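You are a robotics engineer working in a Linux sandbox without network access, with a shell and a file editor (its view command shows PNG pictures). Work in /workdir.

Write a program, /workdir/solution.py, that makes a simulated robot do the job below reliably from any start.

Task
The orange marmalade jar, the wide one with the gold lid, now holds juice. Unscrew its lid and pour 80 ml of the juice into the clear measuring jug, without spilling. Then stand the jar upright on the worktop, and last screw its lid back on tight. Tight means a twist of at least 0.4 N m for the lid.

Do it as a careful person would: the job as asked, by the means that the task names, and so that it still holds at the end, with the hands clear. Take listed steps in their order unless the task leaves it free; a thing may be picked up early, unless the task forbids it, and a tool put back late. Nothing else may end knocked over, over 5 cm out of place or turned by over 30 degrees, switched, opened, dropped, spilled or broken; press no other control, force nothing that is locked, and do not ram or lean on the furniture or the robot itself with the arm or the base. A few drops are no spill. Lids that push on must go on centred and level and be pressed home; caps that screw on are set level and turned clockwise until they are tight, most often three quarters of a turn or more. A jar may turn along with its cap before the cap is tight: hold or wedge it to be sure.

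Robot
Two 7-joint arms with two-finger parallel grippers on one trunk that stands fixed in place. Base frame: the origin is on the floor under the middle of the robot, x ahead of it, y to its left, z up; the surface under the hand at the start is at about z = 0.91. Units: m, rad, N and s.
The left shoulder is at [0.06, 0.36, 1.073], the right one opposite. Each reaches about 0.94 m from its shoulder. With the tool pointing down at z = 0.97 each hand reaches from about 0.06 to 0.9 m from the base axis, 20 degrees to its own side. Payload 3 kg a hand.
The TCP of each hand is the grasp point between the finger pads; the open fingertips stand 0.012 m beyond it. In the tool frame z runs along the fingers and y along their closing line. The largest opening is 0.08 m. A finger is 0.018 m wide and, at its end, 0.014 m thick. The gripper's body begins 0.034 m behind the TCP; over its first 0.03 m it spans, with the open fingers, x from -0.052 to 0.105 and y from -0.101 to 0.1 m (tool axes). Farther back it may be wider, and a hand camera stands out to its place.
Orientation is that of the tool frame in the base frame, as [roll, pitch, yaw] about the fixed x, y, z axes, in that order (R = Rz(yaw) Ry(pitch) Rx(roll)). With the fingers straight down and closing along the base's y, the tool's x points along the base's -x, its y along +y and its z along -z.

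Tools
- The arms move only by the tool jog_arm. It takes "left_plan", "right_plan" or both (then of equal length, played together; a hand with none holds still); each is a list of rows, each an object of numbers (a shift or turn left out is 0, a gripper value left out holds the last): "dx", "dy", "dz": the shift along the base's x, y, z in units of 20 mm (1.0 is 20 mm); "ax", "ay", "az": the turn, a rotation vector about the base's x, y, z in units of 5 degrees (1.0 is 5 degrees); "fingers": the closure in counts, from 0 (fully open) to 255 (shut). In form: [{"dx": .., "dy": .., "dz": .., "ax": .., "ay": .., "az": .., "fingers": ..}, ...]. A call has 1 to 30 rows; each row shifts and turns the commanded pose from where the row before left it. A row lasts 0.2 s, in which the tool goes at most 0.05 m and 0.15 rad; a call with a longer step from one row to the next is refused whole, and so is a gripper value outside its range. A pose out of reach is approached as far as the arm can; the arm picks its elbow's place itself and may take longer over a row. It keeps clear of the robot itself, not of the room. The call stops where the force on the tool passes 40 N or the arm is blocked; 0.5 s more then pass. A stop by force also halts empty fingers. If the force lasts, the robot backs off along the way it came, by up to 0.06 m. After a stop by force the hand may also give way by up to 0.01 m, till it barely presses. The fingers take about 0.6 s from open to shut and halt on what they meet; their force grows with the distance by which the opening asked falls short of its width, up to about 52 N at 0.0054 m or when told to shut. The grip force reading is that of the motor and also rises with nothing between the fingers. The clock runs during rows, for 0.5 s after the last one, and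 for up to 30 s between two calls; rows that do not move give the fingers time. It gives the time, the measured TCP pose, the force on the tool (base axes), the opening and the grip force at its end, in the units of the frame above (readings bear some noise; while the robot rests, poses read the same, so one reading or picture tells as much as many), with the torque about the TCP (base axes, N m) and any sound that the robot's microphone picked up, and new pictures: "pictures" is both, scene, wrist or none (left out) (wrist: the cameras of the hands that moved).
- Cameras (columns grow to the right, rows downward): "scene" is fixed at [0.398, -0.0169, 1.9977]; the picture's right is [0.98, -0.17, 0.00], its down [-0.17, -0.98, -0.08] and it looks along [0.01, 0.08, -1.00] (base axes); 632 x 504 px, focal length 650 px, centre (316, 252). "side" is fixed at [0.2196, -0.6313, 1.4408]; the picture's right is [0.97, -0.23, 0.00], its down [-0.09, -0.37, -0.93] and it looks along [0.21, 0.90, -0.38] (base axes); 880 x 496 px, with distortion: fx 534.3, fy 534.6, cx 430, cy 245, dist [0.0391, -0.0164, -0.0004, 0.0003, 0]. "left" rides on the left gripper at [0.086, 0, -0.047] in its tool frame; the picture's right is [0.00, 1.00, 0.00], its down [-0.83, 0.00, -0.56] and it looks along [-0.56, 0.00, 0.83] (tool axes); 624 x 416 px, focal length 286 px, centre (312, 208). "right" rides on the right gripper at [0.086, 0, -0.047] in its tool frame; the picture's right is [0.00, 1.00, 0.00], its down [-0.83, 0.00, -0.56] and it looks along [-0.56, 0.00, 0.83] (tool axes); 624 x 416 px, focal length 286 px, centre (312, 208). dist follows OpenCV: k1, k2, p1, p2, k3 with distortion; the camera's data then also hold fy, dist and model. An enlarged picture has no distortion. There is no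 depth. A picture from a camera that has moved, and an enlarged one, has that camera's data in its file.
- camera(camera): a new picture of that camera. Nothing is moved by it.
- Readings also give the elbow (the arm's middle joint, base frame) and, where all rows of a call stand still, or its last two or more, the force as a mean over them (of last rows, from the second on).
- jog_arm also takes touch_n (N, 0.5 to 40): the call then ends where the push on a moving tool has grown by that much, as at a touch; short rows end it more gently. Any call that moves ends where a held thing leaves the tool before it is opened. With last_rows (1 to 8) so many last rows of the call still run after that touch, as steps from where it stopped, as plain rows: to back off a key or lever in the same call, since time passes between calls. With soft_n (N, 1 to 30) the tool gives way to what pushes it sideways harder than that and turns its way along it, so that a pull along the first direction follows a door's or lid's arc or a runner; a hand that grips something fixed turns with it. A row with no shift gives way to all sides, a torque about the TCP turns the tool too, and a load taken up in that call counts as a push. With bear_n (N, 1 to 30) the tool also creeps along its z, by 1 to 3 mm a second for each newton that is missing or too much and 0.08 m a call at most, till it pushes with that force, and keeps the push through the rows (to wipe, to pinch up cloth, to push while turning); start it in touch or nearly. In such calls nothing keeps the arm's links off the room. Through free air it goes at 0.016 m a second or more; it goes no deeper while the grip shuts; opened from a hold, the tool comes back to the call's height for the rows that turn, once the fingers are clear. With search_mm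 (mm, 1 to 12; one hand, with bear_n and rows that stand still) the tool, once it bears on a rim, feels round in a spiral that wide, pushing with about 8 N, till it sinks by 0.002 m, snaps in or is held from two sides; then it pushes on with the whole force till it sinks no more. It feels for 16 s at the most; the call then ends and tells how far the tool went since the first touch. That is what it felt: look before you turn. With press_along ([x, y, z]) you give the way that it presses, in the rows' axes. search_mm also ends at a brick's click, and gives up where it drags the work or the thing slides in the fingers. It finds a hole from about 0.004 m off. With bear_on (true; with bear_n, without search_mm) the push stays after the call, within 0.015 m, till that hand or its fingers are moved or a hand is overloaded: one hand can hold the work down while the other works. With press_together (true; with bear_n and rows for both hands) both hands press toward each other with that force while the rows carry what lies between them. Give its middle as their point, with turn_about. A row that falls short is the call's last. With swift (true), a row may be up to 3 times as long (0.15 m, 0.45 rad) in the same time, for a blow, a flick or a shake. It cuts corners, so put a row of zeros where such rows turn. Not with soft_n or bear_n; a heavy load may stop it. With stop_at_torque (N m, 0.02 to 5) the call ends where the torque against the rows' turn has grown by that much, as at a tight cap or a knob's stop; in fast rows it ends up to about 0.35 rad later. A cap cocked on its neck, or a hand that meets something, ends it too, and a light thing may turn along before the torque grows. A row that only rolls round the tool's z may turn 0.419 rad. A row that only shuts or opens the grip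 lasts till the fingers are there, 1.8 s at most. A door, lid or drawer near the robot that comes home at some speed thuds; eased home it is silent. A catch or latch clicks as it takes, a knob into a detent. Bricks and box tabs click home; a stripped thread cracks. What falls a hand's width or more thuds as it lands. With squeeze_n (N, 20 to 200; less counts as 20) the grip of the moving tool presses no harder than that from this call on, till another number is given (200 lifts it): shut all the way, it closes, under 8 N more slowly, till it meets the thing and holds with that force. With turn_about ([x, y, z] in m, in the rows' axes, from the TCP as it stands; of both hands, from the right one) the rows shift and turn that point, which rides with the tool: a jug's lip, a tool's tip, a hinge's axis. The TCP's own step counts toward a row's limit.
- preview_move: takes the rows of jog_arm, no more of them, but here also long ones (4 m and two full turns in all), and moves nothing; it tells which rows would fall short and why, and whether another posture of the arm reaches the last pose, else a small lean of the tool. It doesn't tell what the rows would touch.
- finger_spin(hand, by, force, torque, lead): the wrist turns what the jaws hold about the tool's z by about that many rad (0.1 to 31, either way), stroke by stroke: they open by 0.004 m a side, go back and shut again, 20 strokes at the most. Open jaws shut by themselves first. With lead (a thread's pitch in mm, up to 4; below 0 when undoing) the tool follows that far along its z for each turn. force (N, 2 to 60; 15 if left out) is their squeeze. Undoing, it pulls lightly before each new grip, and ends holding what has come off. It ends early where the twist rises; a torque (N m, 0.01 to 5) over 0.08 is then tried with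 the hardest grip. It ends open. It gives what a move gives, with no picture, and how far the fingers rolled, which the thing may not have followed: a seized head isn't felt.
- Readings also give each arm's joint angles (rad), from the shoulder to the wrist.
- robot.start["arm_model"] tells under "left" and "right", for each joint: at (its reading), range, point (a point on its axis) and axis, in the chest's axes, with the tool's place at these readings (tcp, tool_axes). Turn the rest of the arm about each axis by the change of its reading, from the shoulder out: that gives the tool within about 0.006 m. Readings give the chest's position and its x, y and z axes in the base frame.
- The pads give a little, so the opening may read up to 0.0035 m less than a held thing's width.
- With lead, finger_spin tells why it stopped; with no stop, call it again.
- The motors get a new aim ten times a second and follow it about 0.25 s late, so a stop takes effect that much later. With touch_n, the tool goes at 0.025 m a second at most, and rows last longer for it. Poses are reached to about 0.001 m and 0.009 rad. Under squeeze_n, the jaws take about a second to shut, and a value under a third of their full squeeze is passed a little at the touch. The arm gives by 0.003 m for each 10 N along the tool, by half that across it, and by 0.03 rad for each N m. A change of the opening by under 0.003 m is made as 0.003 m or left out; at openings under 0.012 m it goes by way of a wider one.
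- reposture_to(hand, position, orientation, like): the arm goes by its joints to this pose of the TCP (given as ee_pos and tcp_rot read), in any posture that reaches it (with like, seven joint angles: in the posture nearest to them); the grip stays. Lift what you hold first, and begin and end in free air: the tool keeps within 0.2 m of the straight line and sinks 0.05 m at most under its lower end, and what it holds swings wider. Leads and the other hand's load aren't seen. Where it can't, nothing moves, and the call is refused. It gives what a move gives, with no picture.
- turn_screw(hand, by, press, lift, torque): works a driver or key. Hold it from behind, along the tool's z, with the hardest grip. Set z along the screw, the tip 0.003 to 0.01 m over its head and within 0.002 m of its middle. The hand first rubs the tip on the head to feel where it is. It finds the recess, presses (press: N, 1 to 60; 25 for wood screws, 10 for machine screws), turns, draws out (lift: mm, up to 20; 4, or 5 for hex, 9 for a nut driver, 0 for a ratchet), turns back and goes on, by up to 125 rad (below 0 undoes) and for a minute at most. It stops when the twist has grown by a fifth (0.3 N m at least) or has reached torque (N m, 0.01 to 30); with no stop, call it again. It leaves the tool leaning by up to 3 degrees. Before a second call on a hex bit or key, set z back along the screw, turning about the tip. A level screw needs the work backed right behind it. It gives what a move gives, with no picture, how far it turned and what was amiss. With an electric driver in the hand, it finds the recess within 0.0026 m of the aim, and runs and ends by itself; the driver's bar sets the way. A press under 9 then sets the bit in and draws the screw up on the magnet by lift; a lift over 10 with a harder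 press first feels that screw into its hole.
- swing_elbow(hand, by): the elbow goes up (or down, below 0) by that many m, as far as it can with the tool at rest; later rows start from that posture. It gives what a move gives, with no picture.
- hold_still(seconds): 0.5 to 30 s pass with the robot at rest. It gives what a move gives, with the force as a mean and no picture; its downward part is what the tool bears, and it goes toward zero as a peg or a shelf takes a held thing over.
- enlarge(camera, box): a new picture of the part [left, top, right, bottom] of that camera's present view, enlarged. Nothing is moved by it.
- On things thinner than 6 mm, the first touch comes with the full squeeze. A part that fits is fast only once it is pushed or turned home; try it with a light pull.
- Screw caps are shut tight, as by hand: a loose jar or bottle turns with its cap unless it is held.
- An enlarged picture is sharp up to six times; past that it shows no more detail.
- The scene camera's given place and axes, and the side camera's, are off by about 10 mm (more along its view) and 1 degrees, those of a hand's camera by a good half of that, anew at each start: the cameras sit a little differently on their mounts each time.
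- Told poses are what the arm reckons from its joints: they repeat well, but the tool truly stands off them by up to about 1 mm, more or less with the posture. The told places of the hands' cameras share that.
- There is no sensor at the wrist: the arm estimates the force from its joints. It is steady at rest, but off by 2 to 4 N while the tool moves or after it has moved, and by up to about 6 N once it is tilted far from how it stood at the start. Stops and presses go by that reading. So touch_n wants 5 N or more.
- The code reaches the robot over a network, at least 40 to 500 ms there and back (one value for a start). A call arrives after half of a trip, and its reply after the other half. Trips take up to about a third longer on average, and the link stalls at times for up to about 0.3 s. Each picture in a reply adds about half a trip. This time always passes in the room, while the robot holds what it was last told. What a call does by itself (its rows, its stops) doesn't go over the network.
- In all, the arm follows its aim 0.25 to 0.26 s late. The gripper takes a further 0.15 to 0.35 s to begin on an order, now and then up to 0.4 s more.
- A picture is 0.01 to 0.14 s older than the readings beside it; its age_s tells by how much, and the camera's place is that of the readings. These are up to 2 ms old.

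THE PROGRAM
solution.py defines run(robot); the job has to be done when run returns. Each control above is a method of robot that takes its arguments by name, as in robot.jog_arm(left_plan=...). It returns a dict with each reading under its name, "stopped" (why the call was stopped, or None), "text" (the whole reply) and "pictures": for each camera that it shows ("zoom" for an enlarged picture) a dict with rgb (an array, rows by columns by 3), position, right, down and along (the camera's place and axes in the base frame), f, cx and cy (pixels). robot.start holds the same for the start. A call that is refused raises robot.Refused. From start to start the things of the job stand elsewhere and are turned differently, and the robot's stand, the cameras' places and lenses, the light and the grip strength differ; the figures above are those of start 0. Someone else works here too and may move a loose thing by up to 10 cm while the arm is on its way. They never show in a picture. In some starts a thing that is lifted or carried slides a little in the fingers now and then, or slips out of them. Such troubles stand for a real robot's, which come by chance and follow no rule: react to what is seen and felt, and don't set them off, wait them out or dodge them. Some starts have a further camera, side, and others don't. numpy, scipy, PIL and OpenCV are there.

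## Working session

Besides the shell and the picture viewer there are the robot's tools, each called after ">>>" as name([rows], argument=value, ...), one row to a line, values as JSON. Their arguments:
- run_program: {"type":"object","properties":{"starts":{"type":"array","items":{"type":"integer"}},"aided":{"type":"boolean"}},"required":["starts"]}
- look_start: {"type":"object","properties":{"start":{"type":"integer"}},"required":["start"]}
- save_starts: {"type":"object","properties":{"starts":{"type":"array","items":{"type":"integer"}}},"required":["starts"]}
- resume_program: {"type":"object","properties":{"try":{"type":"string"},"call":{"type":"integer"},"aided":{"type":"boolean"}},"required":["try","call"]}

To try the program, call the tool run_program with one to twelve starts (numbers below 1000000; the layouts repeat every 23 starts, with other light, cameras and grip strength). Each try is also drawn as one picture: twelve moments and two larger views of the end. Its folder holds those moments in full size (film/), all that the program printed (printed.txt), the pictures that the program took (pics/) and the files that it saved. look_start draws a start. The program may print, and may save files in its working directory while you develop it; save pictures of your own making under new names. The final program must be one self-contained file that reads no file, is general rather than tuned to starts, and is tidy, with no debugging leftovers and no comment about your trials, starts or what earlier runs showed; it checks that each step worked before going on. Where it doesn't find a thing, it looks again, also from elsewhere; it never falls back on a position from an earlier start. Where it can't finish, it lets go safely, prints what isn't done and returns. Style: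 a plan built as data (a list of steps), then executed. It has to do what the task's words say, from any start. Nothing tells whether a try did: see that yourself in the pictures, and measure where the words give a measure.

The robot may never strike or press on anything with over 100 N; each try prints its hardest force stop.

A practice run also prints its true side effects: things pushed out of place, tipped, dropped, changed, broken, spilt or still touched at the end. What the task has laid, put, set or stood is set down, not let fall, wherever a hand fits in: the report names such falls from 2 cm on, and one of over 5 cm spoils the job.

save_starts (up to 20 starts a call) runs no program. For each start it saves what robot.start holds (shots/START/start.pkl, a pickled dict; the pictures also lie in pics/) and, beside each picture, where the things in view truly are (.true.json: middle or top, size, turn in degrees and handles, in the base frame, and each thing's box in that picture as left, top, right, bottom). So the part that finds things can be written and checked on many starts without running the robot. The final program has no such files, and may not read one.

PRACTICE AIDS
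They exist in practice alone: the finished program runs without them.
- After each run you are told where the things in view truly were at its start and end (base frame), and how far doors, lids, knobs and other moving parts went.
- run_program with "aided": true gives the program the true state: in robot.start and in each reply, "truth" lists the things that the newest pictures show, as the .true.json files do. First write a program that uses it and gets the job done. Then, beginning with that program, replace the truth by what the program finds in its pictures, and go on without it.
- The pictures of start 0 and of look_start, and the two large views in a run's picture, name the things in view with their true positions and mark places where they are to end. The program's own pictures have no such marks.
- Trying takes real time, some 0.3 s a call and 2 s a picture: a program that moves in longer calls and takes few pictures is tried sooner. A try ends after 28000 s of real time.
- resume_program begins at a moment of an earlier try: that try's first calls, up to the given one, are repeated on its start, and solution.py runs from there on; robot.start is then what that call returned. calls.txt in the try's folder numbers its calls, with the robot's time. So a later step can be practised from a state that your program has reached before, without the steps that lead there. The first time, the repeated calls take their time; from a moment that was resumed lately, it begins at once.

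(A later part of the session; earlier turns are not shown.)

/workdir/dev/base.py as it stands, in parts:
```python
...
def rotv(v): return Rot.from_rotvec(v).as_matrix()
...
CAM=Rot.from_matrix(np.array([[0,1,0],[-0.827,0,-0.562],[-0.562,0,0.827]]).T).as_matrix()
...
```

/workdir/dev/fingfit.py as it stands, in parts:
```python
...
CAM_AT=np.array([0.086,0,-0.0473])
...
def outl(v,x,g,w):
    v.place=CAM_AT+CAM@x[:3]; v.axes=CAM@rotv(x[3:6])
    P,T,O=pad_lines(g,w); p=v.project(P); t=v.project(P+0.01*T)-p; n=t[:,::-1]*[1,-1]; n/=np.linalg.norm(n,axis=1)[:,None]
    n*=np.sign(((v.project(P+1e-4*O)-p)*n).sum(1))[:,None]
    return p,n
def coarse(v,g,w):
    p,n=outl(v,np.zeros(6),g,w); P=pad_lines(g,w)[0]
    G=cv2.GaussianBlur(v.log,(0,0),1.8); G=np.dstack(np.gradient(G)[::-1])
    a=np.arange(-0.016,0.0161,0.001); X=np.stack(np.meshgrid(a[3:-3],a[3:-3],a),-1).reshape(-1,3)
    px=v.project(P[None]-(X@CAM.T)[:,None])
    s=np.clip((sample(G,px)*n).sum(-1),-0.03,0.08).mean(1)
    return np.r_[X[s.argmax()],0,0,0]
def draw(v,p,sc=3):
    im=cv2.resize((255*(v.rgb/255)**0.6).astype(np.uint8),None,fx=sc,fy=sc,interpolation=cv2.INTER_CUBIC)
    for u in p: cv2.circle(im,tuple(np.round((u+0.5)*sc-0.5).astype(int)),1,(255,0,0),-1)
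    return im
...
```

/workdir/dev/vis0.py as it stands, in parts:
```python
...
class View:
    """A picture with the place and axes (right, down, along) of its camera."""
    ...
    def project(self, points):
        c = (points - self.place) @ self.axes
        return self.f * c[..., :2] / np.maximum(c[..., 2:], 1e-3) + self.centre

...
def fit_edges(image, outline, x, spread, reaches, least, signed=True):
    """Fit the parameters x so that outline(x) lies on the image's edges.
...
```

>>> run_program(starts=[1,2,5,7,9,11,13,14,18,19,21,22], aided=true)

```text
start 1: the program ran to its end; ended at 14 s after 9 calls; force stops 0; side effects: none; picture: runs/010_start1/film.png
truly, at the start (base frame, m): orange marmalade jar middle [0.511, 0.06, 0.961], turned -52.0 degrees; measuring jug middle [0.346, 0.383, 0.982], turned -62.0 degrees; main worktop top [0.69, 0.236, 0.91], turned 90.0 degrees; lid middle [0.511, 0.06, 1.009], turned -52.0 degrees; lid middle [0.565, -0.089, 1.004], turned 110.0 degrees; spice jar middle [0.565, -0.089, 0.96], turned 110.0 degrees; blender plug middle [0.58, 0.297, 0.978], turned 0.0 degrees; blender rotor middle [0.643, 0.004, 0.942], turned to 0.0 degrees (shut 0.0, open 360.0); salt shaker middle [0.65, -0.159, 0.954], turned 90.0 degrees
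truly, at the end (base frame, m): orange marmalade jar middle [0.511, 0.06, 0.961], turned -52.0 degrees; measuring jug middle [0.346, 0.383, 0.982], turned -62.0 degrees; main worktop top [0.69, 0.236, 0.91], turned 90.0 degrees; lid middle [0.511, 0.06, 1.009], turned -52.0 degrees; lid middle [0.565, -0.089, 1.004], turned 110.0 degrees; blender rotor middle [0.643, 0.004, 0.942], turned to 0.0 degrees (shut 0.0, open 360.0); spice jar middle [0.565, -0.089, 0.96], turned 110.0 degrees; blender plug middle [0.58, 0.297, 0.978], turned 0.0 degrees; salt shaker middle [0.65, -0.159, 0.954], turned 90.0 degrees; hand blender middle [0.809, 0.071, 0.94], turned -68.0 degrees; potato masher middle [0.888, -0.166, 0.939], turned 102.0 degrees; blender button middle [0.93, 0.119, 0.968], slid to -0.0 (shut 0.0, open 0.003); blender cord middle [0.802, 0.345, 0.915]
truly, parts that move: blender rotor turns from 0 (shut) to 360 (open) degrees: 0 at the start, 0 to 0 on the way, 0 at the end; blender button slides from 0 (shut) to 3 (open) mm: -0 at the start, -0 to -0 on the way, -0 at the end
[0.3619 0.2699 1.354 ] [ 0.033 -0.48   0.136  1.77   0.112  2.082  0.188] None
[ 0.3618 -0.0906  1.3534] [ 0.552 -0.244  0.068  1.574  0.178  2.009  0.677] None
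go left [0.35 0.5  1.35] err 0.0013 0.007 stop None q [-0.054 -0.478 -0.215  1.772 -0.175  2.072 -0.302] F [1.9, -0.7, -0.3] [0.12, 0.12, -0.02]
go right [0.511 0.06  1.2  ] err 0.0011 0.006 stop None q [ 0.606  0.185  0.166  1.504 -0.033  1.461  0.724] F [-0.7, -0.7, 0.2] [0.09, -0.09, 0.0]
go right [0.511 0.06  1.06 ] err 0.0013 0.008 stop None q [ 0.595  0.213  0.168  1.824 -0.042  1.103  0.721] F [-1.5, -1.1, -0.2] [0.16, -0.14, -0.08]
go right [0.511 0.06  1.2  ] err 0.0014 0.009 stop None q [ 0.499  0.18   0.278  1.517 -0.042  1.449 -0.677] F [-0.1, -0.2, 0.2] [0.07, -0.08, -0.09]
go right [0.511 0.06  1.06 ] err 0.0005 0.008 stop None q [ 0.497  0.225  0.276  1.812 -0.07   1.119 -0.646] F [-0.2, -1.5, 0.5] [0.16, -0.04, -0.01]

start 2: the program ran to its end; ended at 14 s after 9 calls; force stops 0; side effects: none; picture: runs/010_start2/film.png
truly, at the start (base frame, m): orange marmalade jar middle [0.29, 0.24, 0.961], turned 48.0 degrees; measuring jug middle [0.427, 0.424, 0.982], turned 83.0 degrees; main worktop top [0.69, 0.186, 0.91], turned 90.0 degrees; dial middle [0.57, 0.63, 0.958], turned to 0.0 degrees (shut 0.0, open 355.0); lid middle [0.29, 0.24, 1.009], turned 48.0 degrees; kitchen timer middle [0.57, 0.63, 0.927], turned 30.0 degrees
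truly, at the end (base frame, m): orange marmalade jar middle [0.29, 0.24, 0.961], turned 48.0 degrees; measuring jug middle [0.427, 0.424, 0.982], turned 83.0 degrees; main worktop top [0.69, 0.186, 0.91], turned 90.0 degrees; lid middle [0.29, 0.24, 1.009], turned 48.0 degrees; blender plug middle [0.58, 0.247, 0.978], turned 0.0 degrees
truly, parts that move: dial turns from 0 (shut) to 355 (open) degrees: 0 at the start, 0 to 0 on the way, 0 at the end
[0.3614 0.2709 1.3542] [-0.223 -0.504  0.297  1.761  0.169  2.105  0.086] None
[ 0.3625 -0.0905  1.3532] [ 0.7   -0.244 -0.049  1.576  0.148  2.     0.702] None
go left [0.35 0.5  1.35] err 0.0002 0.006 stop None q [-0.314 -0.464 -0.045  1.775 -0.112  2.059 -0.398] F [0.0, 0.2, 0.6] [0.06, 0.1, 0.05]
go right [0.29 0.24 1.2 ] err 0.0011 0.006 stop None q [ 0.963  0.29   0.295  1.367 -0.079  1.501  0.75 ] F [-0.3, 0.2, -0.4] [0.05, -0.12, 0.17]
go right [0.29 0.24 1.06] err 0.0013 0.005 stop None q [ 0.998  0.304  0.234  1.7   -0.077  1.145  0.75 ] F [-1.0, -0.9, 1.7] [0.08, -0.08, -0.08]
go right [0.29 0.24 1.2 ] err 0.0008 0.002 stop None q [ 0.88   0.293  0.4    1.377 -0.113  1.494 -0.635] F [-1.0, -2.7, 1.2] [0.27, -0.25, -0.04]
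go right [0.29 0.24 1.06] err 0.0005 0.004 stop None q [ 0.857  0.318  0.394  1.698 -0.133  1.154 -0.614] F [-2.4, -0.1, -0.1] [0.1, -0.21, 0.04]

start 5: the program ran to its end; ended at 13 s after 9 calls; force stops 0; side effects: none; picture: runs/010_start5/film.png
truly, at the start (base frame, m): orange marmalade jar middle [0.477, -0.148, 0.961], turned -93.0 degrees; measuring jug middle [0.437, 0.065, 0.982], turned -39.0 degrees; main worktop top [0.69, 0.186, 0.91], turned 90.0 degrees; lid middle [0.565, -0.203, 1.004], turned 110.0 degrees; lid middle [0.477, -0.148, 1.009], turned -93.0 degrees; spice jar middle [0.565, -0.203, 0.96], turned 110.0 degrees; salt shaker middle [0.65, -0.273, 0.954], turned 90.0 degrees; blender plug middle [0.58, 0.247, 0.978], turned 0.0 degrees; blender rotor middle [0.643, -0.046, 0.942], turned to 0.0 degrees (shut 0.0, open 360.0); potato masher middle [0.888, -0.216, 0.939], turned 102.0 degrees
truly, at the end (base frame, m): orange marmalade jar middle [0.477, -0.148, 0.961], turned -93.0 degrees; measuring jug middle [0.437, 0.065, 0.982], turned -39.0 degrees; main worktop top [0.69, 0.186, 0.91], turned 90.0 degrees; lid middle [0.477, -0.148, 1.009], turned -93.0 degrees; lid middle [0.565, -0.203, 1.004], turned 110.0 degrees; spice jar middle [0.565, -0.203, 0.96], turned 110.0 degrees; blender rotor middle [0.643, -0.046, 0.942], turned to 0.0 degrees (shut 0.0, open 360.0); salt shaker middle [0.65, -0.273, 0.954], turned 90.0 degrees; potato masher middle [0.888, -0.216, 0.939], turned 102.0 degrees; front right burner knob middle [0.567, -0.515, 0.926], turned to 230.0 degrees (shut 0.0, open 245.0); blender plug middle [0.58, 0.247, 0.978], turned 0.0 degrees; hand blender middle [0.809, 0.021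, 0.94], turned -68.0 degrees
truly, parts that move: blender rotor turns from 0 (shut) to 360 (open) degrees: 0 at the start, 0 to 0 on the way, 0 at the end; front right burner knob turns from 0 (shut) to 245 (open) degrees: 230 at the start, 230 to 230 on the way, 230 at the end
[0.3631 0.2703 1.3538] [ 0.234 -0.469  0.003  1.766  0.068  2.079  0.258] None
[ 0.3624 -0.0907  1.3533] [ 0.288 -0.257  0.279  1.573  0.216  2.016  0.63 ] None
go left [0.35 0.5  1.35] err 0.0017 0.007 stop None q [ 0.133 -0.503 -0.333  1.765 -0.216  2.093 -0.227] F [-2.2, 1.3, -0.3] [-0.12, -0.49, 0.12]
go right [ 0.477 -0.148  1.2  ] err 0.0008 0.012 stop None q [ 0.192 -0.298  0.239  2.047  0.077  1.395  0.634] F [-1.1, -0.6, -0.4] [0.14, 0.03, 0.12]
go right [ 0.477 -0.148  1.06 ] err 0.0005 0.008 stop None q [ 0.195 -0.236  0.264  2.356  0.07   1.007  0.644] F [-0.3, 0.6, 0.1] [-0.08, 0.17, 0.04]
go right [ 0.477 -0.148  1.2  ] err 0.0005 0.008 stop None q [ 0.354 -0.3    0.101  2.063  0.031  1.374 -0.721] F [0.3, -0.9, 0.4] [0.08, 0.11, -0.03]
go right [ 0.477 -0.148  1.06 ] err 0.0005 0.002 stop None q [ 0.354 -0.225  0.112  2.349  0.03   1.018 -0.724] F [0.1, 0.1, 0.7] [-0.04, 0.16, -0.06]

start 7: the program ran to its end; ended at 14 s after 9 calls; force stops 0; side effects: none; picture: runs/010_start7/film.png
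truly, at the start (base frame, m): orange marmalade jar middle [0.658, -0.111, 0.961], turned 74.0 degrees; measuring jug middle [0.41, 0.117, 0.982], turned -140.0 degrees; main worktop top [0.79, 0.086, 0.91], turned 90.0 degrees; lid middle [0.665, -0.215, 1.004], turned 110.0 degrees; lid middle [0.658, -0.111, 1.009], turned 74.0 degrees; spice jar middle [0.665, -0.215, 0.96], turned 110.0 degrees; salt shaker middle [0.75, -0.285, 0.954], turned 90.0 degrees; blender plug middle [0.68, 0.147, 0.978], turned 0.0 degrees; blender rotor middle [0.743, -0.146, 0.942], turned to 0.0 degrees (shut 0.0, open 360.0)
truly, at the end (base frame, m): orange marmalade jar middle [0.658, -0.111, 0.961], turned 74.0 degrees; measuring jug middle [0.41, 0.117, 0.982], turned -140.0 degrees; main worktop top [0.79, 0.086, 0.91], turned 90.0 degrees; lid middle [0.658, -0.111, 1.009], turned 74.0 degrees; lid middle [0.665, -0.215, 1.004], turned 110.0 degrees; spice jar middle [0.665, -0.215, 0.96], turned 110.0 degrees; blender rotor middle [0.743, -0.146, 0.942], turned to 0.0 degrees (shut 0.0, open 360.0); salt shaker middle [0.75, -0.285, 0.954], turned 90.0 degrees; blender plug middle [0.68, 0.147, 0.978], turned 0.0 degrees; hand blender middle [0.909, -0.079, 0.94], turned -68.0 degrees; potato masher middle [0.988, -0.316, 0.939], turned 102.0 degrees; blender button middle [1.03, -0.031, 0.968], slid to -0.0 (shut 0.0, open 0.003); blender cord middle [0.902, 0.195, 0.915]
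truly, parts that move: blender rotor turns from 0 (shut) to 360 (open) degrees: 0 at the start, 0 to 0 on the way, 0 at the end; blender button slides from 0 (shut) to 3 (open) mm: -0 at the start, -0 to -0 on the way, -0 at the end
[0.3618 0.2698 1.353 ] [ 0.243 -0.471  0.     1.77   0.07   2.079  0.271] None
[ 0.362  -0.0899  1.3529] [ 0.229 -0.258  0.326  1.569  0.229  2.023  0.616] None
go left [0.35 0.5  1.35] err 0.0009 0.003 stop None q [ 0.141 -0.501 -0.339  1.763 -0.216  2.094 -0.223] F [-1.5, -1.1, -0.3] [0.12, -0.04, -0.14]
go right [ 0.658 -0.111  1.2  ] err 0.0010 0.005 stop None q [ 0.176  0.304  0.269  1.342 -0.075  1.504  0.742] F [0.6, -0.8, -0.5] [0.1, 0.04, -0.13]
go right [ 0.658 -0.111  1.06 ] err 0.0008 0.003 stop None q [ 0.173  0.319  0.253  1.684 -0.087  1.147  0.752] F [0.7, -1.4, 0.4] [0.0, 0.06, -0.06]
go right [ 0.658 -0.111  1.2  ] err 0.0006 0.004 stop None q [ 0.072  0.311  0.4    1.351 -0.119  1.499 -0.63 ] F [3.5, -0.3, 0.1] [-0.16, 0.32, -0.08]
go right [ 0.658 -0.111  1.06 ] err 0.0013 0.003 stop None q [ 0.063  0.333  0.382  1.676 -0.133  1.159 -0.618] F [2.4, 0.9, 0.7] [-0.09, 0.25, -0.23]

start 9: the program ran to its end; ended at 14 s after 9 calls; force stops 0; side effects: none; picture: runs/010_start9/film.png
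truly, at the start (base frame, m): orange marmalade jar middle [0.349, -0.02, 0.961], turned 155.0 degrees; measuring jug middle [0.388, 0.538, 0.982], turned 64.0 degrees; main worktop top [0.69, 0.186, 0.91], turned 90.0 degrees; lid middle [0.565, -0.119, 1.004], turned 110.0 degrees; spice jar middle [0.565, -0.119, 0.96], turned 110.0 degrees; blender rotor middle [0.643, -0.046, 0.942], turned to 0.0 degrees (shut 0.0, open 360.0); salt shaker middle [0.65, -0.189, 0.954], turned 90.0 degrees; lid middle [0.349, -0.02, 1.009], turned 155.0 degrees; blender plug middle [0.58, 0.247, 0.978], turned 0.0 degrees
truly, at the end (base frame, m): orange marmalade jar middle [0.349, -0.02, 0.961], turned 155.0 degrees; measuring jug middle [0.388, 0.538, 0.982], turned 64.0 degrees; main worktop top [0.69, 0.186, 0.91], turned 90.0 degrees; lid middle [0.349, -0.02, 1.009], turned 155.0 degrees; lid middle [0.565, -0.119, 1.004], turned 110.0 degrees; spice jar middle [0.565, -0.119, 0.96], turned 110.0 degrees; blender rotor middle [0.643, -0.046, 0.942], turned to 0.0 degrees (shut 0.0, open 360.0); blender plug middle [0.58, 0.247, 0.978], turned 0.0 degrees; salt shaker middle [0.65, -0.189, 0.954], turned 90.0 degrees
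truly, parts that move: blender rotor turns from 0 (shut) to 360 (open) degrees: 0 at the start, 0 to 0 on the way, 0 at the end
[0.362  0.27   1.3534] [ 0.101 -0.471  0.094  1.765  0.096  2.089  0.216] None
[ 0.362  -0.0899  1.3531] [ 0.414 -0.25   0.185  1.576  0.192  2.007  0.651] None
go left [0.35 0.5  1.35] err 0.0011 0.004 stop None q [ 0.007 -0.485 -0.251  1.773 -0.188  2.08  -0.274] F [-0.2, -1.1, -1.1] [-0.16, -0.15, -0.08]
go right [ 0.349 -0.02   1.2  ] err 0.0009 0.008 stop None q [ 0.48  -0.38   0.321  2.112  0.124  1.4    0.588] F [0.9, -1.5, -1.9] [0.1, 0.25, 0.03]
go right [ 0.349 -0.02   1.06 ] err 0.0009 0.005 stop None q [ 0.48  -0.311  0.368  2.416  0.131  1.019  0.6  ] F [0.4, -0.6, -0.8] [-0.05, 0.19, 0.07]
go right [ 0.349 -0.02   1.2  ] err 0.0013 0.006 stop None q [ 0.672 -0.367  0.161  2.119  0.063  1.384 -0.757] F [1.0, -1.3, -0.7] [0.1, 0.16, -0.22]
go right [ 0.349 -0.02   1.06 ] err 0.0006 0.006 stop None q [ 0.67  -0.297  0.188  2.414  0.061  1.023 -0.744] F [1.6, -1.0, -0.5] [0.01, 0.29, 0.01]

start 11: the program ran to its end; ended at 14 s after 9 calls; force stops 0; side effects: none; picture: runs/010_start11/film.png
truly, at the start (base frame, m): orange marmalade jar middle [0.275, -0.057, 0.961], turned -105.0 degrees; measuring jug middle [0.323, 0.103, 0.982], turned -21.0 degrees; main worktop top [0.69, 0.186, 0.91], turned 90.0 degrees; blender plug middle [0.58, 0.247, 0.978], turned 0.0 degrees; lid middle [0.565, -0.223, 1.004], turned 110.0 degrees; lid middle [0.275, -0.057, 1.009], turned -105.0 degrees; spice jar middle [0.565, -0.223, 0.96], turned 110.0 degrees
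truly, at the end (base frame, m): orange marmalade jar middle [0.275, -0.057, 0.961], turned -105.0 degrees; measuring jug middle [0.323, 0.103, 0.982], turned -21.0 degrees; main worktop top [0.69, 0.186, 0.91], turned 90.0 degrees; lid middle [0.275, -0.057, 1.009], turned -105.0 degrees; lid middle [0.565, -0.223, 1.004], turned 110.0 degrees; spice jar middle [0.565, -0.223, 0.96], turned 110.0 degrees; blender rotor middle [0.643, -0.046, 0.942], turned to 0.0 degrees (shut 0.0, open 360.0); blender plug middle [0.58, 0.247, 0.978], turned 0.0 degrees
truly, parts that move: blender rotor turns from 0 (shut) to 360 (open) degrees: 0 at the start, 0 to 0 on the way, 0 at the end
[0.3612 0.2704 1.3535] [ 0.122 -0.476  0.079  1.772  0.093  2.084  0.222] None
[ 0.3607 -0.0904  1.3544] [ 0.304 -0.26   0.269  1.576  0.216  2.014  0.632] None
go left [0.35 0.5  1.35] err 0.0007 0.004 stop None q [ 0.028 -0.487 -0.267  1.768 -0.192  2.08  -0.269] F [-1.7, -0.9, -0.7] [0.12, -0.24, -0.05]
go right [ 0.275 -0.057  1.2  ] err 0.0011 0.009 stop None q [ 0.431 -0.644  0.391  2.295  0.229  1.463  0.473] F [-0.5, -1.1, 1.8] [0.1, -0.05, -0.06]
go right [ 0.275 -0.057  1.06 ] err 0.0015 0.005 stop None q [ 0.459 -0.6    0.466  2.62   0.291  1.087  0.456] F [-0.8, 0.2, 1.3] [0.0, -0.24, -0.12]
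go right [ 0.275 -0.057  1.2  ] err 0.0016 0.006 stop None q [ 0.747 -0.602  0.155  2.313  0.094  1.424 -0.792] F [0.1, -0.2, 0.5] [0.06, -0.1, -0.04]
go right [ 0.275 -0.057  1.06 ] err 0.0010 0.004 stop None q [ 0.752 -0.548  0.192  2.627  0.11   1.058 -0.791] F [0.3, -0.8, 1.3] [-0.1, 0.07, -0.12]

start 13: the program ran to its end; ended at 14 s after 9 calls; force stops 0; side effects: none; picture: runs/010_start13/film.png
truly, at the start (base frame, m): orange marmalade jar middle [0.274, -0.198, 0.961], turned 119.0 degrees; measuring jug middle [0.36, 0.351, 0.982], turned 85.0 degrees; main worktop top [0.69, 0.186, 0.91], turned 90.0 degrees; lid middle [0.274, -0.198, 1.009], turned 119.0 degrees; lid middle [0.663, -0.28, 1.004], turned 110.0 degrees; blender plug middle [0.58, 0.247, 0.978], turned 0.0 degrees
truly, at the end (base frame, m): orange marmalade jar middle [0.274, -0.198, 0.961], turned 119.0 degrees; measuring jug middle [0.36, 0.351, 0.982], turned 85.0 degrees; main worktop top [0.69, 0.186, 0.91], turned 90.0 degrees; lid middle [0.274, -0.198, 1.009], turned 119.0 degrees; lid middle [0.663, -0.28, 1.004], turned 110.0 degrees; spice jar middle [0.663, -0.28, 0.96], turned 110.0 degrees; blender rotor middle [0.643, -0.046, 0.942], turned to 0.0 degrees (shut 0.0, open 360.0)
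truly, parts that move: blender rotor turns from 0 (shut) to 360 (open) degrees: 0 at the start, 0 to 0 on the way, 0 at the end
[0.3621 0.2706 1.3539] [ 0.185 -0.469  0.037  1.766  0.077  2.084  0.243] None
[ 0.3629 -0.0895  1.3535] [ 0.276 -0.253  0.291  1.567  0.218  2.019  0.627] None
go left [0.35 0.5  1.35] err 0.0008 0.003 stop None q [ 0.089 -0.496 -0.304  1.768 -0.206  2.086 -0.246] F [0.6, 0.6, -1.9] [0.17, 0.23, 0.04]
go right [ 0.274 -0.198  1.2  ] err 0.0011 0.009 stop None q [ 0.295 -0.96   0.215  2.506  0.183  1.585  0.475] F [-0.1, -0.7, 3.4] [-0.13, -0.03, 0.06]
go right [ 0.274 -0.198  1.06 ] err 0.0012 0.006 stop None q [ 0.332 -0.983  0.293  2.866  0.25   1.25   0.469] F [-0.5, -0.1, 3.0] [0.1, -0.07, 0.0]
go right [ 0.274 -0.198  1.2  ] err 0.0007 0.007 stop None q [ 0.703 -0.932 -0.037  2.51  -0.026  1.56  -0.672] F [-0.1, 0.0, 0.8] [-0.03, -0.15, -0.17]
go right [ 0.274 -0.198  1.06 ] err 0.0006 0.009 stop None q [ 0.689 -0.944 -0.038  2.875 -0.031  1.216 -0.663] F [0.0, -1.2, 1.1] [0.16, -0.05, 0.03]

start 14: the program ran to its end; ended at 13 s after 9 calls; force stops 0; side effects: none; picture: runs/010_start14/film.png
truly, at the start (base frame, m): orange marmalade jar middle [0.39, -0.144, 0.961], turned -5.0 degrees; measuring jug middle [0.513, 0.113, 0.982], turned 25.0 degrees; main worktop top [0.79, -0.014, 0.91], turned 90.0 degrees; lid middle [0.665, -0.312, 1.004], turned 110.0 degrees; spice jar middle [0.665, -0.312, 0.96], turned 110.0 degrees; blender plug middle [0.68, 0.047, 0.978], turned 0.0 degrees; salt shaker middle [0.75, -0.382, 0.954], turned 90.0 degrees; lid middle [0.39, -0.144, 1.009], turned -5.0 degrees; blender rotor middle [0.743, -0.246, 0.942], turned to 0.0 degrees (shut 0.0, open 360.0)
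truly, at the end (base frame, m): orange marmalade jar middle [0.39, -0.144, 0.961], turned -5.0 degrees; measuring jug middle [0.513, 0.113, 0.982], turned 25.0 degrees; main worktop top [0.79, -0.014, 0.91], turned 90.0 degrees; lid middle [0.39, -0.144, 1.009], turned -5.0 degrees; lid middle [0.665, -0.312, 1.004], turned 110.0 degrees; spice jar middle [0.665, -0.312, 0.96], turned 110.0 degrees; blender plug middle [0.68, 0.047, 0.978], turned 0.0 degrees; blender rotor middle [0.743, -0.246, 0.942], turned to 0.0 degrees (shut 0.0, open 360.0); salt shaker middle [0.75, -0.382, 0.954], turned 90.0 degrees
truly, parts that move: blender rotor turns from 0 (shut) to 360 (open) degrees: 0 at the start, 0 to 0 on the way, 0 at the end
[0.3621 0.2703 1.3536] [ 0.278 -0.471 -0.023  1.77   0.058  2.079  0.283] None
[ 0.362  -0.0906  1.354 ] [ 0.274 -0.257  0.291  1.569  0.22   2.019  0.627] None
go left [0.35 0.5  1.35] err 0.0006 0.004 stop None q [ 0.202 -0.517 -0.37   1.766 -0.236  2.096 -0.195] F [-2.6, -10.1, 0.2] [0.73, -0.28, -0.17]
go right [ 0.39  -0.144  1.2  ] err 0.0009 0.006 stop None q [ 0.232 -0.539  0.272  2.248  0.141  1.424  0.564] F [-1.4, -0.1, -0.7] [0.07, -0.13, -0.06]
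go right [ 0.39  -0.144  1.06 ] err 0.0006 0.005 stop None q [ 0.241 -0.478  0.318  2.56   0.168  1.049  0.56 ] F [-0.8, 0.4, -0.4] [0.13, -0.04, 0.04]
go right [ 0.39  -0.144  1.2  ] err 0.0009 0.007 stop None q [ 0.508 -0.525  0.056  2.257  0.031  1.405 -0.735] F [-1.0, -0.3, -1.3] [0.11, -0.03, -0.15]
go right [ 0.39  -0.144  1.06 ] err 0.0008 0.008 stop None q [ 0.504 -0.456  0.07   2.564  0.038  1.035 -0.728] F [0.4, -0.5, -0.5] [0.14, -0.05, 0.01]

start 18: the program ran to its end; ended at 14 s after 9 calls; force stops 0; side effects: none; picture: runs/010_start18/film.png
truly, at the start (base frame, m): orange marmalade jar middle [0.329, -0.02, 0.961], turned -61.0 degrees; measuring jug middle [0.352, 0.158, 0.982], turned -23.0 degrees; main worktop top [0.74, 0.136, 0.91], turned 90.0 degrees; lid middle [0.329, -0.02, 1.009], turned -61.0 degrees; blender plug middle [0.63, 0.197, 0.978], turned 0.0 degrees
truly, at the end (base frame, m): orange marmalade jar middle [0.329, -0.02, 0.961], turned -61.0 degrees; measuring jug middle [0.352, 0.158, 0.982], turned -23.0 degrees; main worktop top [0.74, 0.136, 0.91], turned 90.0 degrees; lid middle [0.329, -0.02, 1.009], turned -61.0 degrees; lid middle [0.615, -0.249, 1.004], turned 110.0 degrees; blender plug middle [0.63, 0.197, 0.978], turned 0.0 degrees; spice jar middle [0.615, -0.249, 0.96], turned 110.0 degrees; blender rotor middle [0.693, -0.096, 0.942], turned to 0.0 degrees (shut 0.0, open 360.0)
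truly, parts that move: blender rotor turns from 0 (shut) to 360 (open) degrees: 0 at the start, 0 to 0 on the way, 0 at the end
[0.3622 0.2704 1.3528] [ 0.061 -0.475  0.119  1.77   0.105  2.086  0.197] None
[ 0.3626 -0.0897  1.3538] [ 0.543 -0.241  0.077  1.571  0.178  2.009  0.675] None
go left [0.35 0.5  1.35] err 0.0007 0.002 stop None q [-0.028 -0.482 -0.227  1.772 -0.18   2.077 -0.288] F [-0.3, -1.0, -1.1] [0.13, -0.02, 0.02]
go right [ 0.329 -0.02   1.2  ] err 0.0009 0.004 stop None q [ 0.616 -0.414  0.236  2.154  0.093  1.395  0.616] F [0.9, -0.6, 0.2] [0.07, 0.05, 0.0]
go right [ 0.329 -0.02   1.06 ] err 0.0011 0.002 stop None q [ 0.611 -0.34   0.278  2.45   0.105  1.023  0.618] F [-0.7, -0.6, 0.7] [0.12, -0.03, 0.07]
go right [ 0.329 -0.02   1.2  ] err 0.0014 0.010 stop None q [ 0.845 -0.403  0.042  2.155  0.026  1.389 -0.724] F [-0.4, -0.1, 0.3] [0.06, -0.03, 0.06]
go right [ 0.329 -0.02   1.06 ] err 0.0005 0.003 stop None q [ 0.833 -0.33   0.065  2.454  0.023  1.016 -0.717] F [0.5, -0.5, 0.2] [0.19, 0.08, -0.01]

start 19: the program ran to its end; ended at 15 s after 9 calls; force stops 0; side effects: none; picture: runs/010_start19/film.png
truly, at the start (base frame, m): orange marmalade jar middle [0.278, -0.133, 0.961], turned 68.0 degrees; measuring jug middle [0.393, 0.102, 0.982], turned -137.0 degrees; main worktop top [0.69, -0.014, 0.91], turned 90.0 degrees; blender plug middle [0.58, 0.047, 0.978], turned 0.0 degrees; lid middle [0.496, -0.48, 1.004], turned 110.0 degrees; blender rotor middle [0.643, -0.246, 0.942], turned to 0.0 degrees (shut 0.0, open 360.0); spice jar middle [0.496, -0.48, 0.96], turned 110.0 degrees; lid middle [0.278, -0.133, 1.009], turned 68.0 degrees
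truly, at the end (base frame, m): orange marmalade jar middle [0.278, -0.133, 0.961], turned 68.0 degrees; measuring jug middle [0.393, 0.102, 0.982], turned -137.0 degrees; main worktop top [0.69, -0.014, 0.91], turned 90.0 degrees; lid middle [0.278, -0.133, 1.009], turned 68.0 degrees; blender plug middle [0.58, 0.047, 0.978], turned 0.0 degrees; blender rotor middle [0.643, -0.246, 0.942], turned to 0.0 degrees (shut 0.0, open 360.0); lid middle [0.496, -0.48, 1.004], turned 110.0 degrees; spice jar middle [0.496, -0.48, 0.96], turned 110.0 degrees
truly, parts that move: blender rotor turns from 0 (shut) to 360 (open) degrees: 0 at the start, 0 to 0 on the way, 0 at the end
[0.3609 0.2699 1.3541] [ 0.325 -0.475 -0.054  1.77   0.051  2.079  0.298] None
[ 0.3613 -0.0895  1.3544] [ 0.253 -0.257  0.309  1.567  0.223  2.021  0.623] None
go left [0.35 0.5  1.35] err 0.0009 0.004 stop None q [ 0.253 -0.525 -0.4    1.766 -0.248  2.101 -0.176] F [-1.9, -10.5, 1.0] [0.36, -0.1, -0.07]
go right [ 0.278 -0.133  1.2  ] err 0.0004 0.006 stop None q [ 0.34  -0.829  0.314  2.423  0.234  1.527  0.442] F [0.3, 0.9, 0.1] [-0.05, 0.05, 0.08]
go right [ 0.278 -0.133  1.06 ] err 0.0004 0.009 stop None q [ 0.374 -0.803  0.401  2.756  0.305  1.169  0.426] F [0.4, 1.9, -0.1] [-0.21, 0.01, 0.09]
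go right [ 0.278 -0.133  1.2  ] err 0.0004 0.005 stop None q [ 0.707 -0.78   0.068  2.429  0.051  1.489 -0.75 ] F [2.0, 0.6, -0.1] [-0.01, 0.25, 0.05]
go right [ 0.278 -0.133  1.06 ] err 0.0007 0.003 stop None q [ 0.714 -0.749  0.086  2.768  0.066  1.122 -0.761] F [1.1, 0.6, 0.4] [-0.11, 0.18, 0.1]

start 21: the program ran to its end; ended at 16 s after 9 calls; force stops 0; side effects: none; picture: runs/010_start21/film.png
truly, at the start (base frame, m): orange marmalade jar middle [0.282, -0.005, 0.961], turned 108.0 degrees; measuring jug middle [0.52, -0.053, 0.982], turned 97.0 degrees; main worktop top [0.69, 0.136, 0.91], turned 90.0 degrees; lid middle [0.633, -0.33, 1.004], turned 110.0 degrees; spice jar middle [0.633, -0.33, 0.96], turned 110.0 degrees; blender plug middle [0.58, 0.197, 0.978], turned 0.0 degrees; blender rotor middle [0.643, -0.096, 0.942], turned to 0.0 degrees (shut 0.0, open 360.0); salt shaker middle [0.718, -0.4, 0.954], turned 90.0 degrees
truly, at the end (base frame, m): orange marmalade jar middle [0.282, -0.005, 0.961], turned 108.0 degrees; measuring jug middle [0.52, -0.053, 0.982], turned 97.0 degrees; main worktop top [0.69, 0.136, 0.91], turned 90.0 degrees; lid middle [0.282, -0.005, 1.009], turned 108.0 degrees; blender plug middle [0.58, 0.197, 0.978], turned 0.0 degrees; blender rotor middle [0.643, -0.096, 0.942], turned to 0.0 degrees (shut 0.0, open 360.0)
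truly, parts that move: blender rotor turns from 0 (shut) to 360 (open) degrees: 0 at the start, 0 to 0 on the way, 0 at the end
[0.3624 0.2695 1.3543] [ 0.169 -0.468  0.049  1.765  0.082  2.084  0.239] None
[ 0.3614 -0.0904  1.3534] [ 0.26  -0.265  0.302  1.58   0.222  2.012  0.623] None
go left [0.35 0.5  1.35] err 0.0002 0.004 stop None q [ 0.073 -0.494 -0.293  1.77  -0.204  2.086 -0.253] F [0.9, 1.5, -0.3] [0.2, 0.21, 0.13]
go right [ 0.282 -0.005  1.2  ] err 0.0011 0.012 stop None q [ 0.405 -0.503  0.482  2.175  0.227  1.436  0.485] F [-2.0, 0.6, -1.3] [-0.08, -0.19, 0.09]
go right [ 0.282 -0.005  1.06 ] err 0.0013 0.006 stop None q [ 0.422 -0.45   0.555  2.498  0.271  1.047  0.487] F [-0.5, -0.2, -0.6] [0.0, -0.12, 0.06]
go right [ 0.282 -0.005  1.2  ] err 0.0011 0.007 stop None q [ 0.677 -0.466  0.267  2.192  0.124  1.403 -0.822] F [-1.4, 2.1, -1.5] [-0.22, -0.2, 0.08]
go right [ 0.282 -0.005  1.06 ] err 0.0010 0.009 stop None q [ 0.682 -0.401  0.316  2.501  0.134  1.023 -0.801] F [-0.9, -0.6, -2.1] [0.06, -0.03, 0.0]

start 22: the program ran to its end; ended at 13 s after 9 calls; force stops 0; side effects: none; picture: runs/010_start22/film.png
truly, at the start (base frame, m): orange marmalade jar middle [0.445, -0.192, 0.961], turned -127.0 degrees; measuring jug middle [0.368, 0.044, 0.982], turned 160.0 degrees; main worktop top [0.69, 0.136, 0.91], turned 90.0 degrees; lid middle [0.518, -0.33, 1.004], turned 110.0 degrees; lid middle [0.445, -0.192, 1.009], turned -127.0 degrees; spice jar middle [0.518, -0.33, 0.96], turned 110.0 degrees; salt shaker middle [0.603, -0.4, 0.954], turned 90.0 degrees; blender plug middle [0.58, 0.197, 0.978], turned 0.0 degrees; blender rotor middle [0.643, -0.096, 0.942], turned to 0.0 degrees (shut 0.0, open 360.0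)
truly, at the end (base frame, m): orange marmalade jar middle [0.445, -0.192, 0.961], turned -127.0 degrees; measuring jug middle [0.368, 0.044, 0.982], turned 160.0 degrees; main worktop top [0.69, 0.136, 0.91], turned 90.0 degrees; lid middle [0.445, -0.192, 1.009], turned -127.0 degrees; lid middle [0.518, -0.33, 1.004], turned 110.0 degrees; spice jar middle [0.518, -0.33, 0.96], turned 110.0 degrees; blender rotor middle [0.643, -0.096, 0.942], turned to 0.0 degrees (shut 0.0, open 360.0); salt shaker middle [0.603, -0.4, 0.954], turned 90.0 degrees; blender plug middle [0.58, 0.197, 0.978], turned 0.0 degrees; front right burner knob middle [0.567, -0.565, 0.926], turned to 230.0 degrees (shut 0.0, open 245.0); potato masher middle [0.888, -0.266, 0.939], turned 102.0 degrees
truly, parts that move: blender rotor turns from 0 (shut) to 360 (open) degrees: 0 at the start, 0 to 0 on the way, 0 at the end; front right burner knob turns from 0 (shut) to 245 (open) degrees: 230 at the start, 230 to 230 on the way, 230 at the end
[0.3625 0.2698 1.3538] [ 0.194 -0.468  0.03   1.765  0.08   2.084  0.25 ] None
[ 0.3612 -0.0908  1.3531] [ 0.278 -0.26   0.29   1.574  0.216  2.018  0.627] None
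go left [0.35 0.5  1.35] err 0.0004 0.003 stop None q [ 0.094 -0.496 -0.309  1.766 -0.206  2.091 -0.243] F [0.2, 0.2, -0.1] [-0.06, 0.09, -0.05]
go right [ 0.445 -0.192  1.2  ] err 0.0014 0.005 stop None q [ 0.157 -0.45   0.206  2.187  0.096  1.4    0.614] F [0.2, -1.2, 0.6] [0.0, 0.07, 0.15]
go right [ 0.445 -0.192  1.06 ] err 0.0007 0.003 stop None q [ 0.161 -0.386  0.237  2.494  0.101  1.026  0.616] F [0.9, -0.9, 0.4] [-0.01, 0.1, 0.06]
go right [ 0.445 -0.192  1.2  ] err 0.0009 0.005 stop None q [ 0.391 -0.443  0.016  2.192  0.007  1.391 -0.714] F [0.9, -0.7, -0.3] [-0.14, 0.07, -0.11]
go right [ 0.445 -0.192  1.06 ] err 0.0008 0.008 stop None q [ 0.387 -0.374  0.024  2.494  0.01   1.023 -0.698] F [0.3, -1.5, 0.4] [0.07, -0.08, 0.1]
```

```bash
cd /workdir/dev; cat > load.py <<'E'
import glob,pickle
def load(pat):
    out={}
    for f in sorted(glob.glob(pat)):
        out[f.split('/')[-2]]=pickle.load(open(f,'rb'))
    return out
E
python3 - <<'E'
exec(open('base.py').read()); exec(open('load.py').read())
D=load('../runs/010_*/data.pkl')
rows=[]
ks=['010_start2','010_start7','010_start9','010_start13','010_start19','010_start21']
ims=[d['pic']['rgb'] for k in ks for d in D[k] if d['tag']=='survey']
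M=np.vstack([np.hstack(ims[i:i+4]) for i in (0,4,8)]); M=cv2.resize(M,None,fx=0.8,fy=0.8,interpolation=cv2.INTER_AREA)
cv2.imwrite('/tmp/m.png',M[...,::-1])
E
```

```text
(no output)
```

View /tmp/m.png

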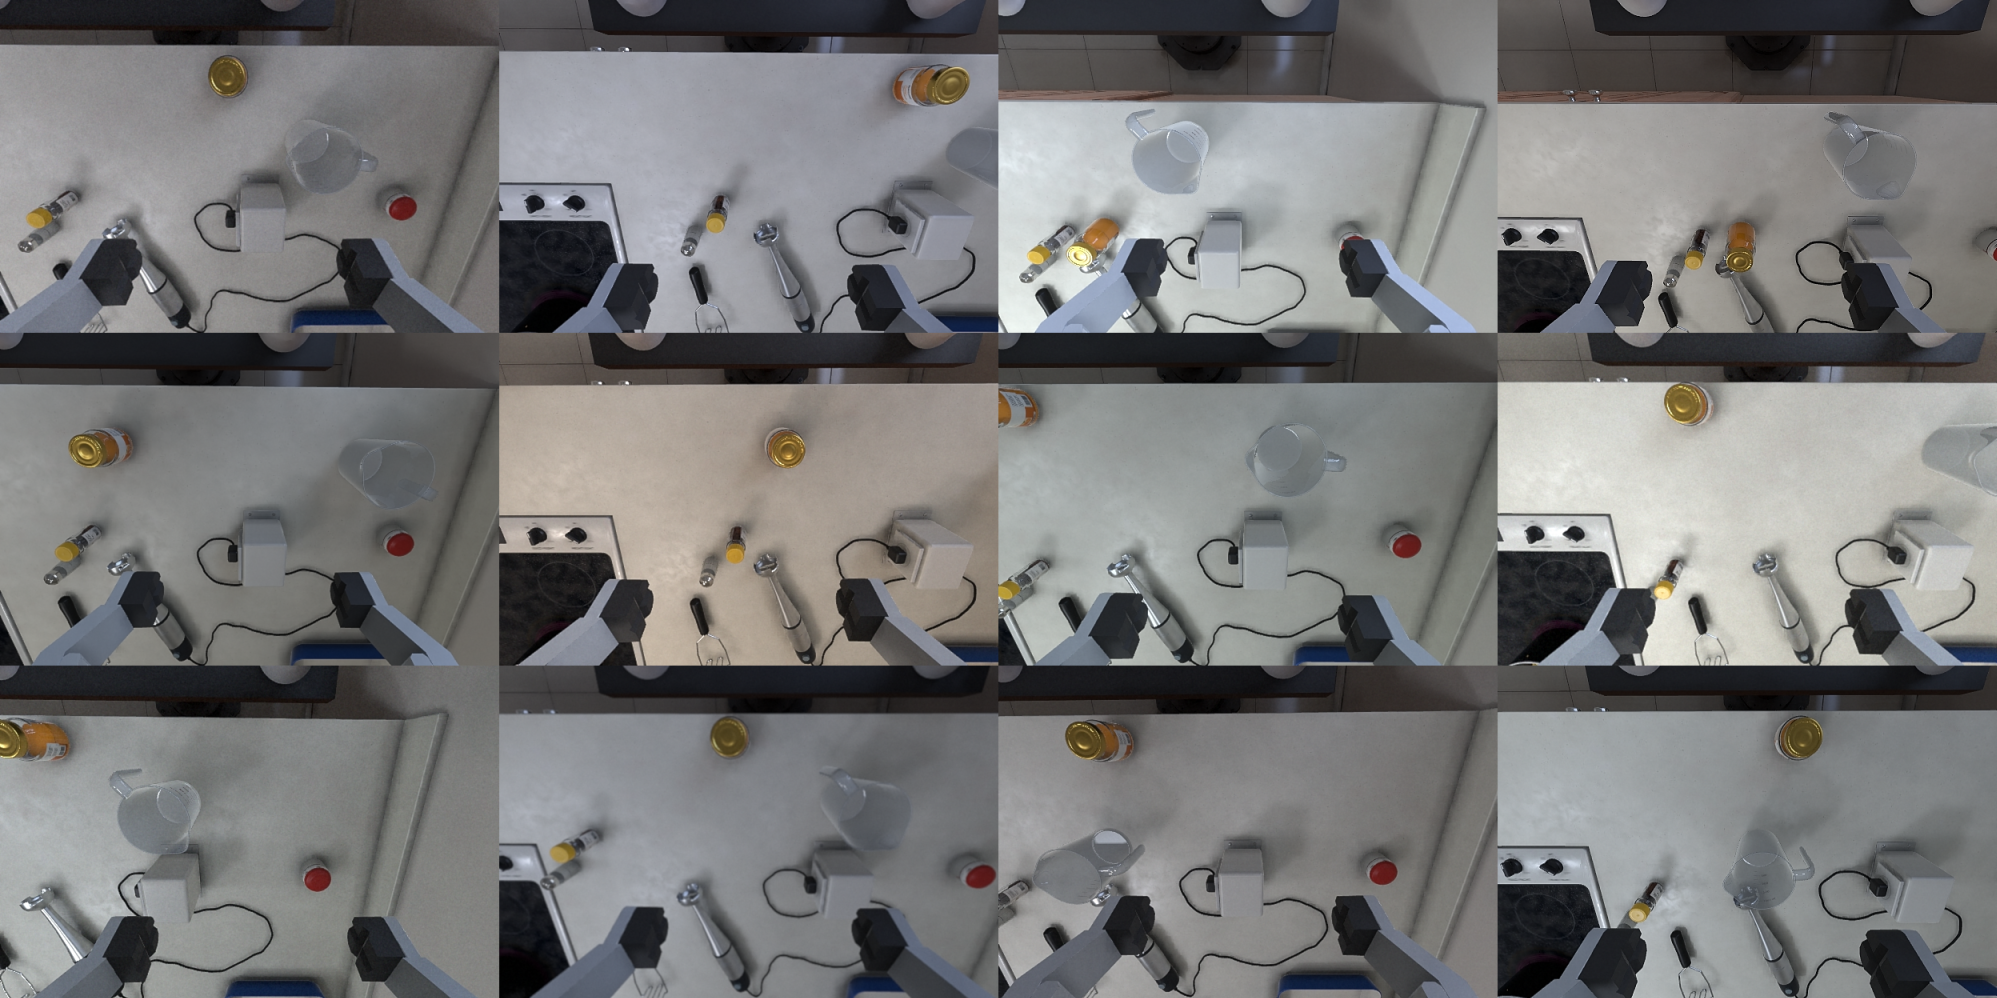

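```bash
cd /workdir/dev; cat > lidfit.py <<'E'
exec(open('fingfit.py').read().split("if __name__")[0]); exec(open('load.py').read())
G=np.array([0.00866,0.012,-0.00354,0.00926,-0.00011,0.00802])
def mount(ds,g=G):
    V=[View(d['pic'],None,None) for d in ds]
    v=V[0]; v.log=np.mean([u.log for u in V],0)
    x=coarse(v,g,ds[0]['w'])
    z,ok=fit_edges(v.log,lambda z:outl(v,z,g,ds[0]['w']),x,np.array([.01]*3+[.004]*3),(4,3,2),0.04)
    return z,ok.mean()
def view(d,x):
    return View(d['pic'],d['pos']+d['R']@(CAM_AT+CAM@x[:3]),d['R']@CAM@rotv(x[3:6]))
def goldness(rgb):
    r,g,b=np.moveaxis(rgb,2,0)
    return ((g-b)/(g+b+10)).astype(np.float32)
def circle(c,r,a): return c+r*np.stack([np.cos(a),np.sin(a),0*a],-1)
def normals(p):
    t=np.roll(p,-1,0)-np.roll(p,1,0); n=t[:,::-1]*[1,-1]; n/=np.linalg.norm(n,axis=1)[:,None]
    return n*np.sign(((p.mean(0)-p)*n).sum(1))[:,None]
A=np.linspace(0,2*np.pi,72,endpoint=False)
def lid_outline(v,c,r=0.0302):
    top=v.project(circle(c-[0,0,0.0012],r,A)); n=normals(top)
    low=v.project(circle(c-[0,0,0.0138],r+0.0003,A))
    out=((low-top)*n).sum(1)<0
    return np.where(out[:,None],low,top),n
if __name__=='__main__':
    X=[]
    for s in range(40):
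        st=pickle.load(open(f'../shots/{s}/start.pkl','rb'))
        for h in ('left','right'):
            z,ok=mount([dict(pic=st['pictures'][h],w=st[h+'_grip_width'])]); X.append(np.r_[z*1000,ok])
    X=np.array(X); np.set_printoptions(precision=2,suppress=True,linewidth=150)
    print(X.mean(0),X.std(0),X.min(0),X.max(0),sep='\n')
    ims=[]
    for k,ds in load('../runs/010_*/data.pkl').items():
        ds=[d for d in ds if d['hand']=='right']
        x,ok=mount(ds); T=np.array([t for t in ds[-1]['truth'] if 'marm' in t['name']][0]['centre']); T[2]=1.016
        line=[]
        for d in ds[1:]:
            v=view(d,x)
            c,o=fit_edges(goldness(v.rgb),lambda c:lid_outline(v,c),T,np.array([.02]*3),(8,5,3,2),0.02)
            e=(c-T)*1000; e=d['R'].T@e if d['tag']!='survey' else e
            line.append('%s %.2f'%(np.round(e,1),o.mean()))
            if len(ims)<12 and d is ds[-1]:
                p=lid_outline(v,c)[0]; ims.append(draw(v,p,1)[150:350,200:430])
        print(k[4:],np.round(x*1000,1),'%.2f'%ok,*line)
    cv2.imwrite('/tmp/m.png',np.vstack([np.hstack(ims[:6]),np.hstack(ims[6:])])[...,::-1])
E
python3 lidfit.py
```

```text
[ 0.22 -1.56  0.75 -0.94 -0.03 -0.45  0.86]
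[3.46 3.34 5.98 0.46 2.22 3.95 0.1 ]
[ -8.26 -10.7  -11.06  -1.85  -5.13  -8.21   0.61]
[ 8.38  4.75 16.28  0.37  5.54  9.22  1.  ]
start1 [-0.8 -0.5 -0.9 -1.  -2.8 -5.8] 1.00 [ 38.2  21.5 -51.4] 0.56 [-9.9 -0.  20.8] 0.76 [-2.8 -0.4  3.8] 0.75 [-2.  -0.3  3.9] 0.88
start11 [-1.1 -0.2 -4.2 -0.8  0.3  0.3] 0.80 [-0.5  0.5 -9.2] 0.89 [ 4.9 -1.1  0.7] 0.51 [-2.2 -0.5  4.7] 0.82 [-1.8  0.7  4.3] 0.61
start13 [-1.3 -3.5  5.6 -1.   0.  -0.4] 0.89 [0.1 7.7 9.5] 0.69 [-6.9  1.8 17.8] 0.83 [-2.3  0.1  3.8] 0.75 [-2.3  0.1  3.9] 0.82
start14 [-1.6 -2.9 -6.3 -0.8  1.7  2.8] 0.71 [  8.9  -5.9 -43.4] 0.88 [-8.   0.3 21.7] 0.71 [-2.7 -0.2  5. ] 0.85 [-3.9 -0.3  5.5] 0.69
start18 [-2.3 -0.5 -1.8 -0.9  4.2  8.8] 0.90 [-3.8 -5.  -0.4] 0.83 [-6.1 -0.4 17.1] 0.86 [-2.3 -0.   4.5] 0.89 [-2.   0.1  3.7] 0.74
start19 [-4.8  0.9  2.3 -1.  -2.6 -4.3] 0.69 [ -1.5   2.9 -10.1] 0.83 [-5.8  2.2 17.4] 0.78 [-2.4 -0.   5.6] 0.75 [-2.1  0.6  3.3] 0.58
start2 [-1.6 -6.7  5.7 -1.4 -1.7 -3. ] 0.95 [  2.9  14.6 -21.7] 0.79 [ 5.3 -0.3 -7. ] 0.46 [-2.8  0.   3.7] 0.86 [-4.4 -0.2  6.9] 0.51
start21 [-2.2 -1.6 16.7 -0.3 -2.1 -3.6] 0.69 [ -1.3  10.2 -37.7] 0.85 [ 5.1 -0.3 -0.6] 0.62 [-1.9  0.5  3.8] 0.88 [-1.8  0.6  3.2] 0.69
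start22 [-0.3 -5.5 -7.4 -0.8  1.9  2.8] 0.59 [-8.9  7.8  6.9] 0.62 [ 6.  -0.8 -2.2] 0.46 [-3.  -0.4  4.2] 0.81 [-3.3 -0.6  5.3] 0.74
start5 [-3.8 -3.1  7.8 -0.6  4.9  8.8] 0.72 [-12.7   5.8  13.5] 0.61 [ 5.3 -0.6 -1.7] 0.57 [-2.  -0.2  2.8] 0.81 [-2.8  0.3  3.6] 0.78
start7 [ 0.3 -5.7  5.9 -1.2 -4.6 -7.6] 0.95 [ 31.8   2.1 -35.9] 0.78 [-11.6   3.8  28.8] 0.82 [-1.8  0.6  2.8] 0.81 [-2.6  0.3  2.8] 0.75
start9 [ 1.7 -0.9  2.2 -0.8  1.2  2.2] 0.95 [ 0.7 -2.3 -1.6] 0.79 [ 3.9 -0.6 -0.6] 0.68 [-2.3 -0.1  3.7] 0.90 [-2.6 -0.   3.6] 0.81
```

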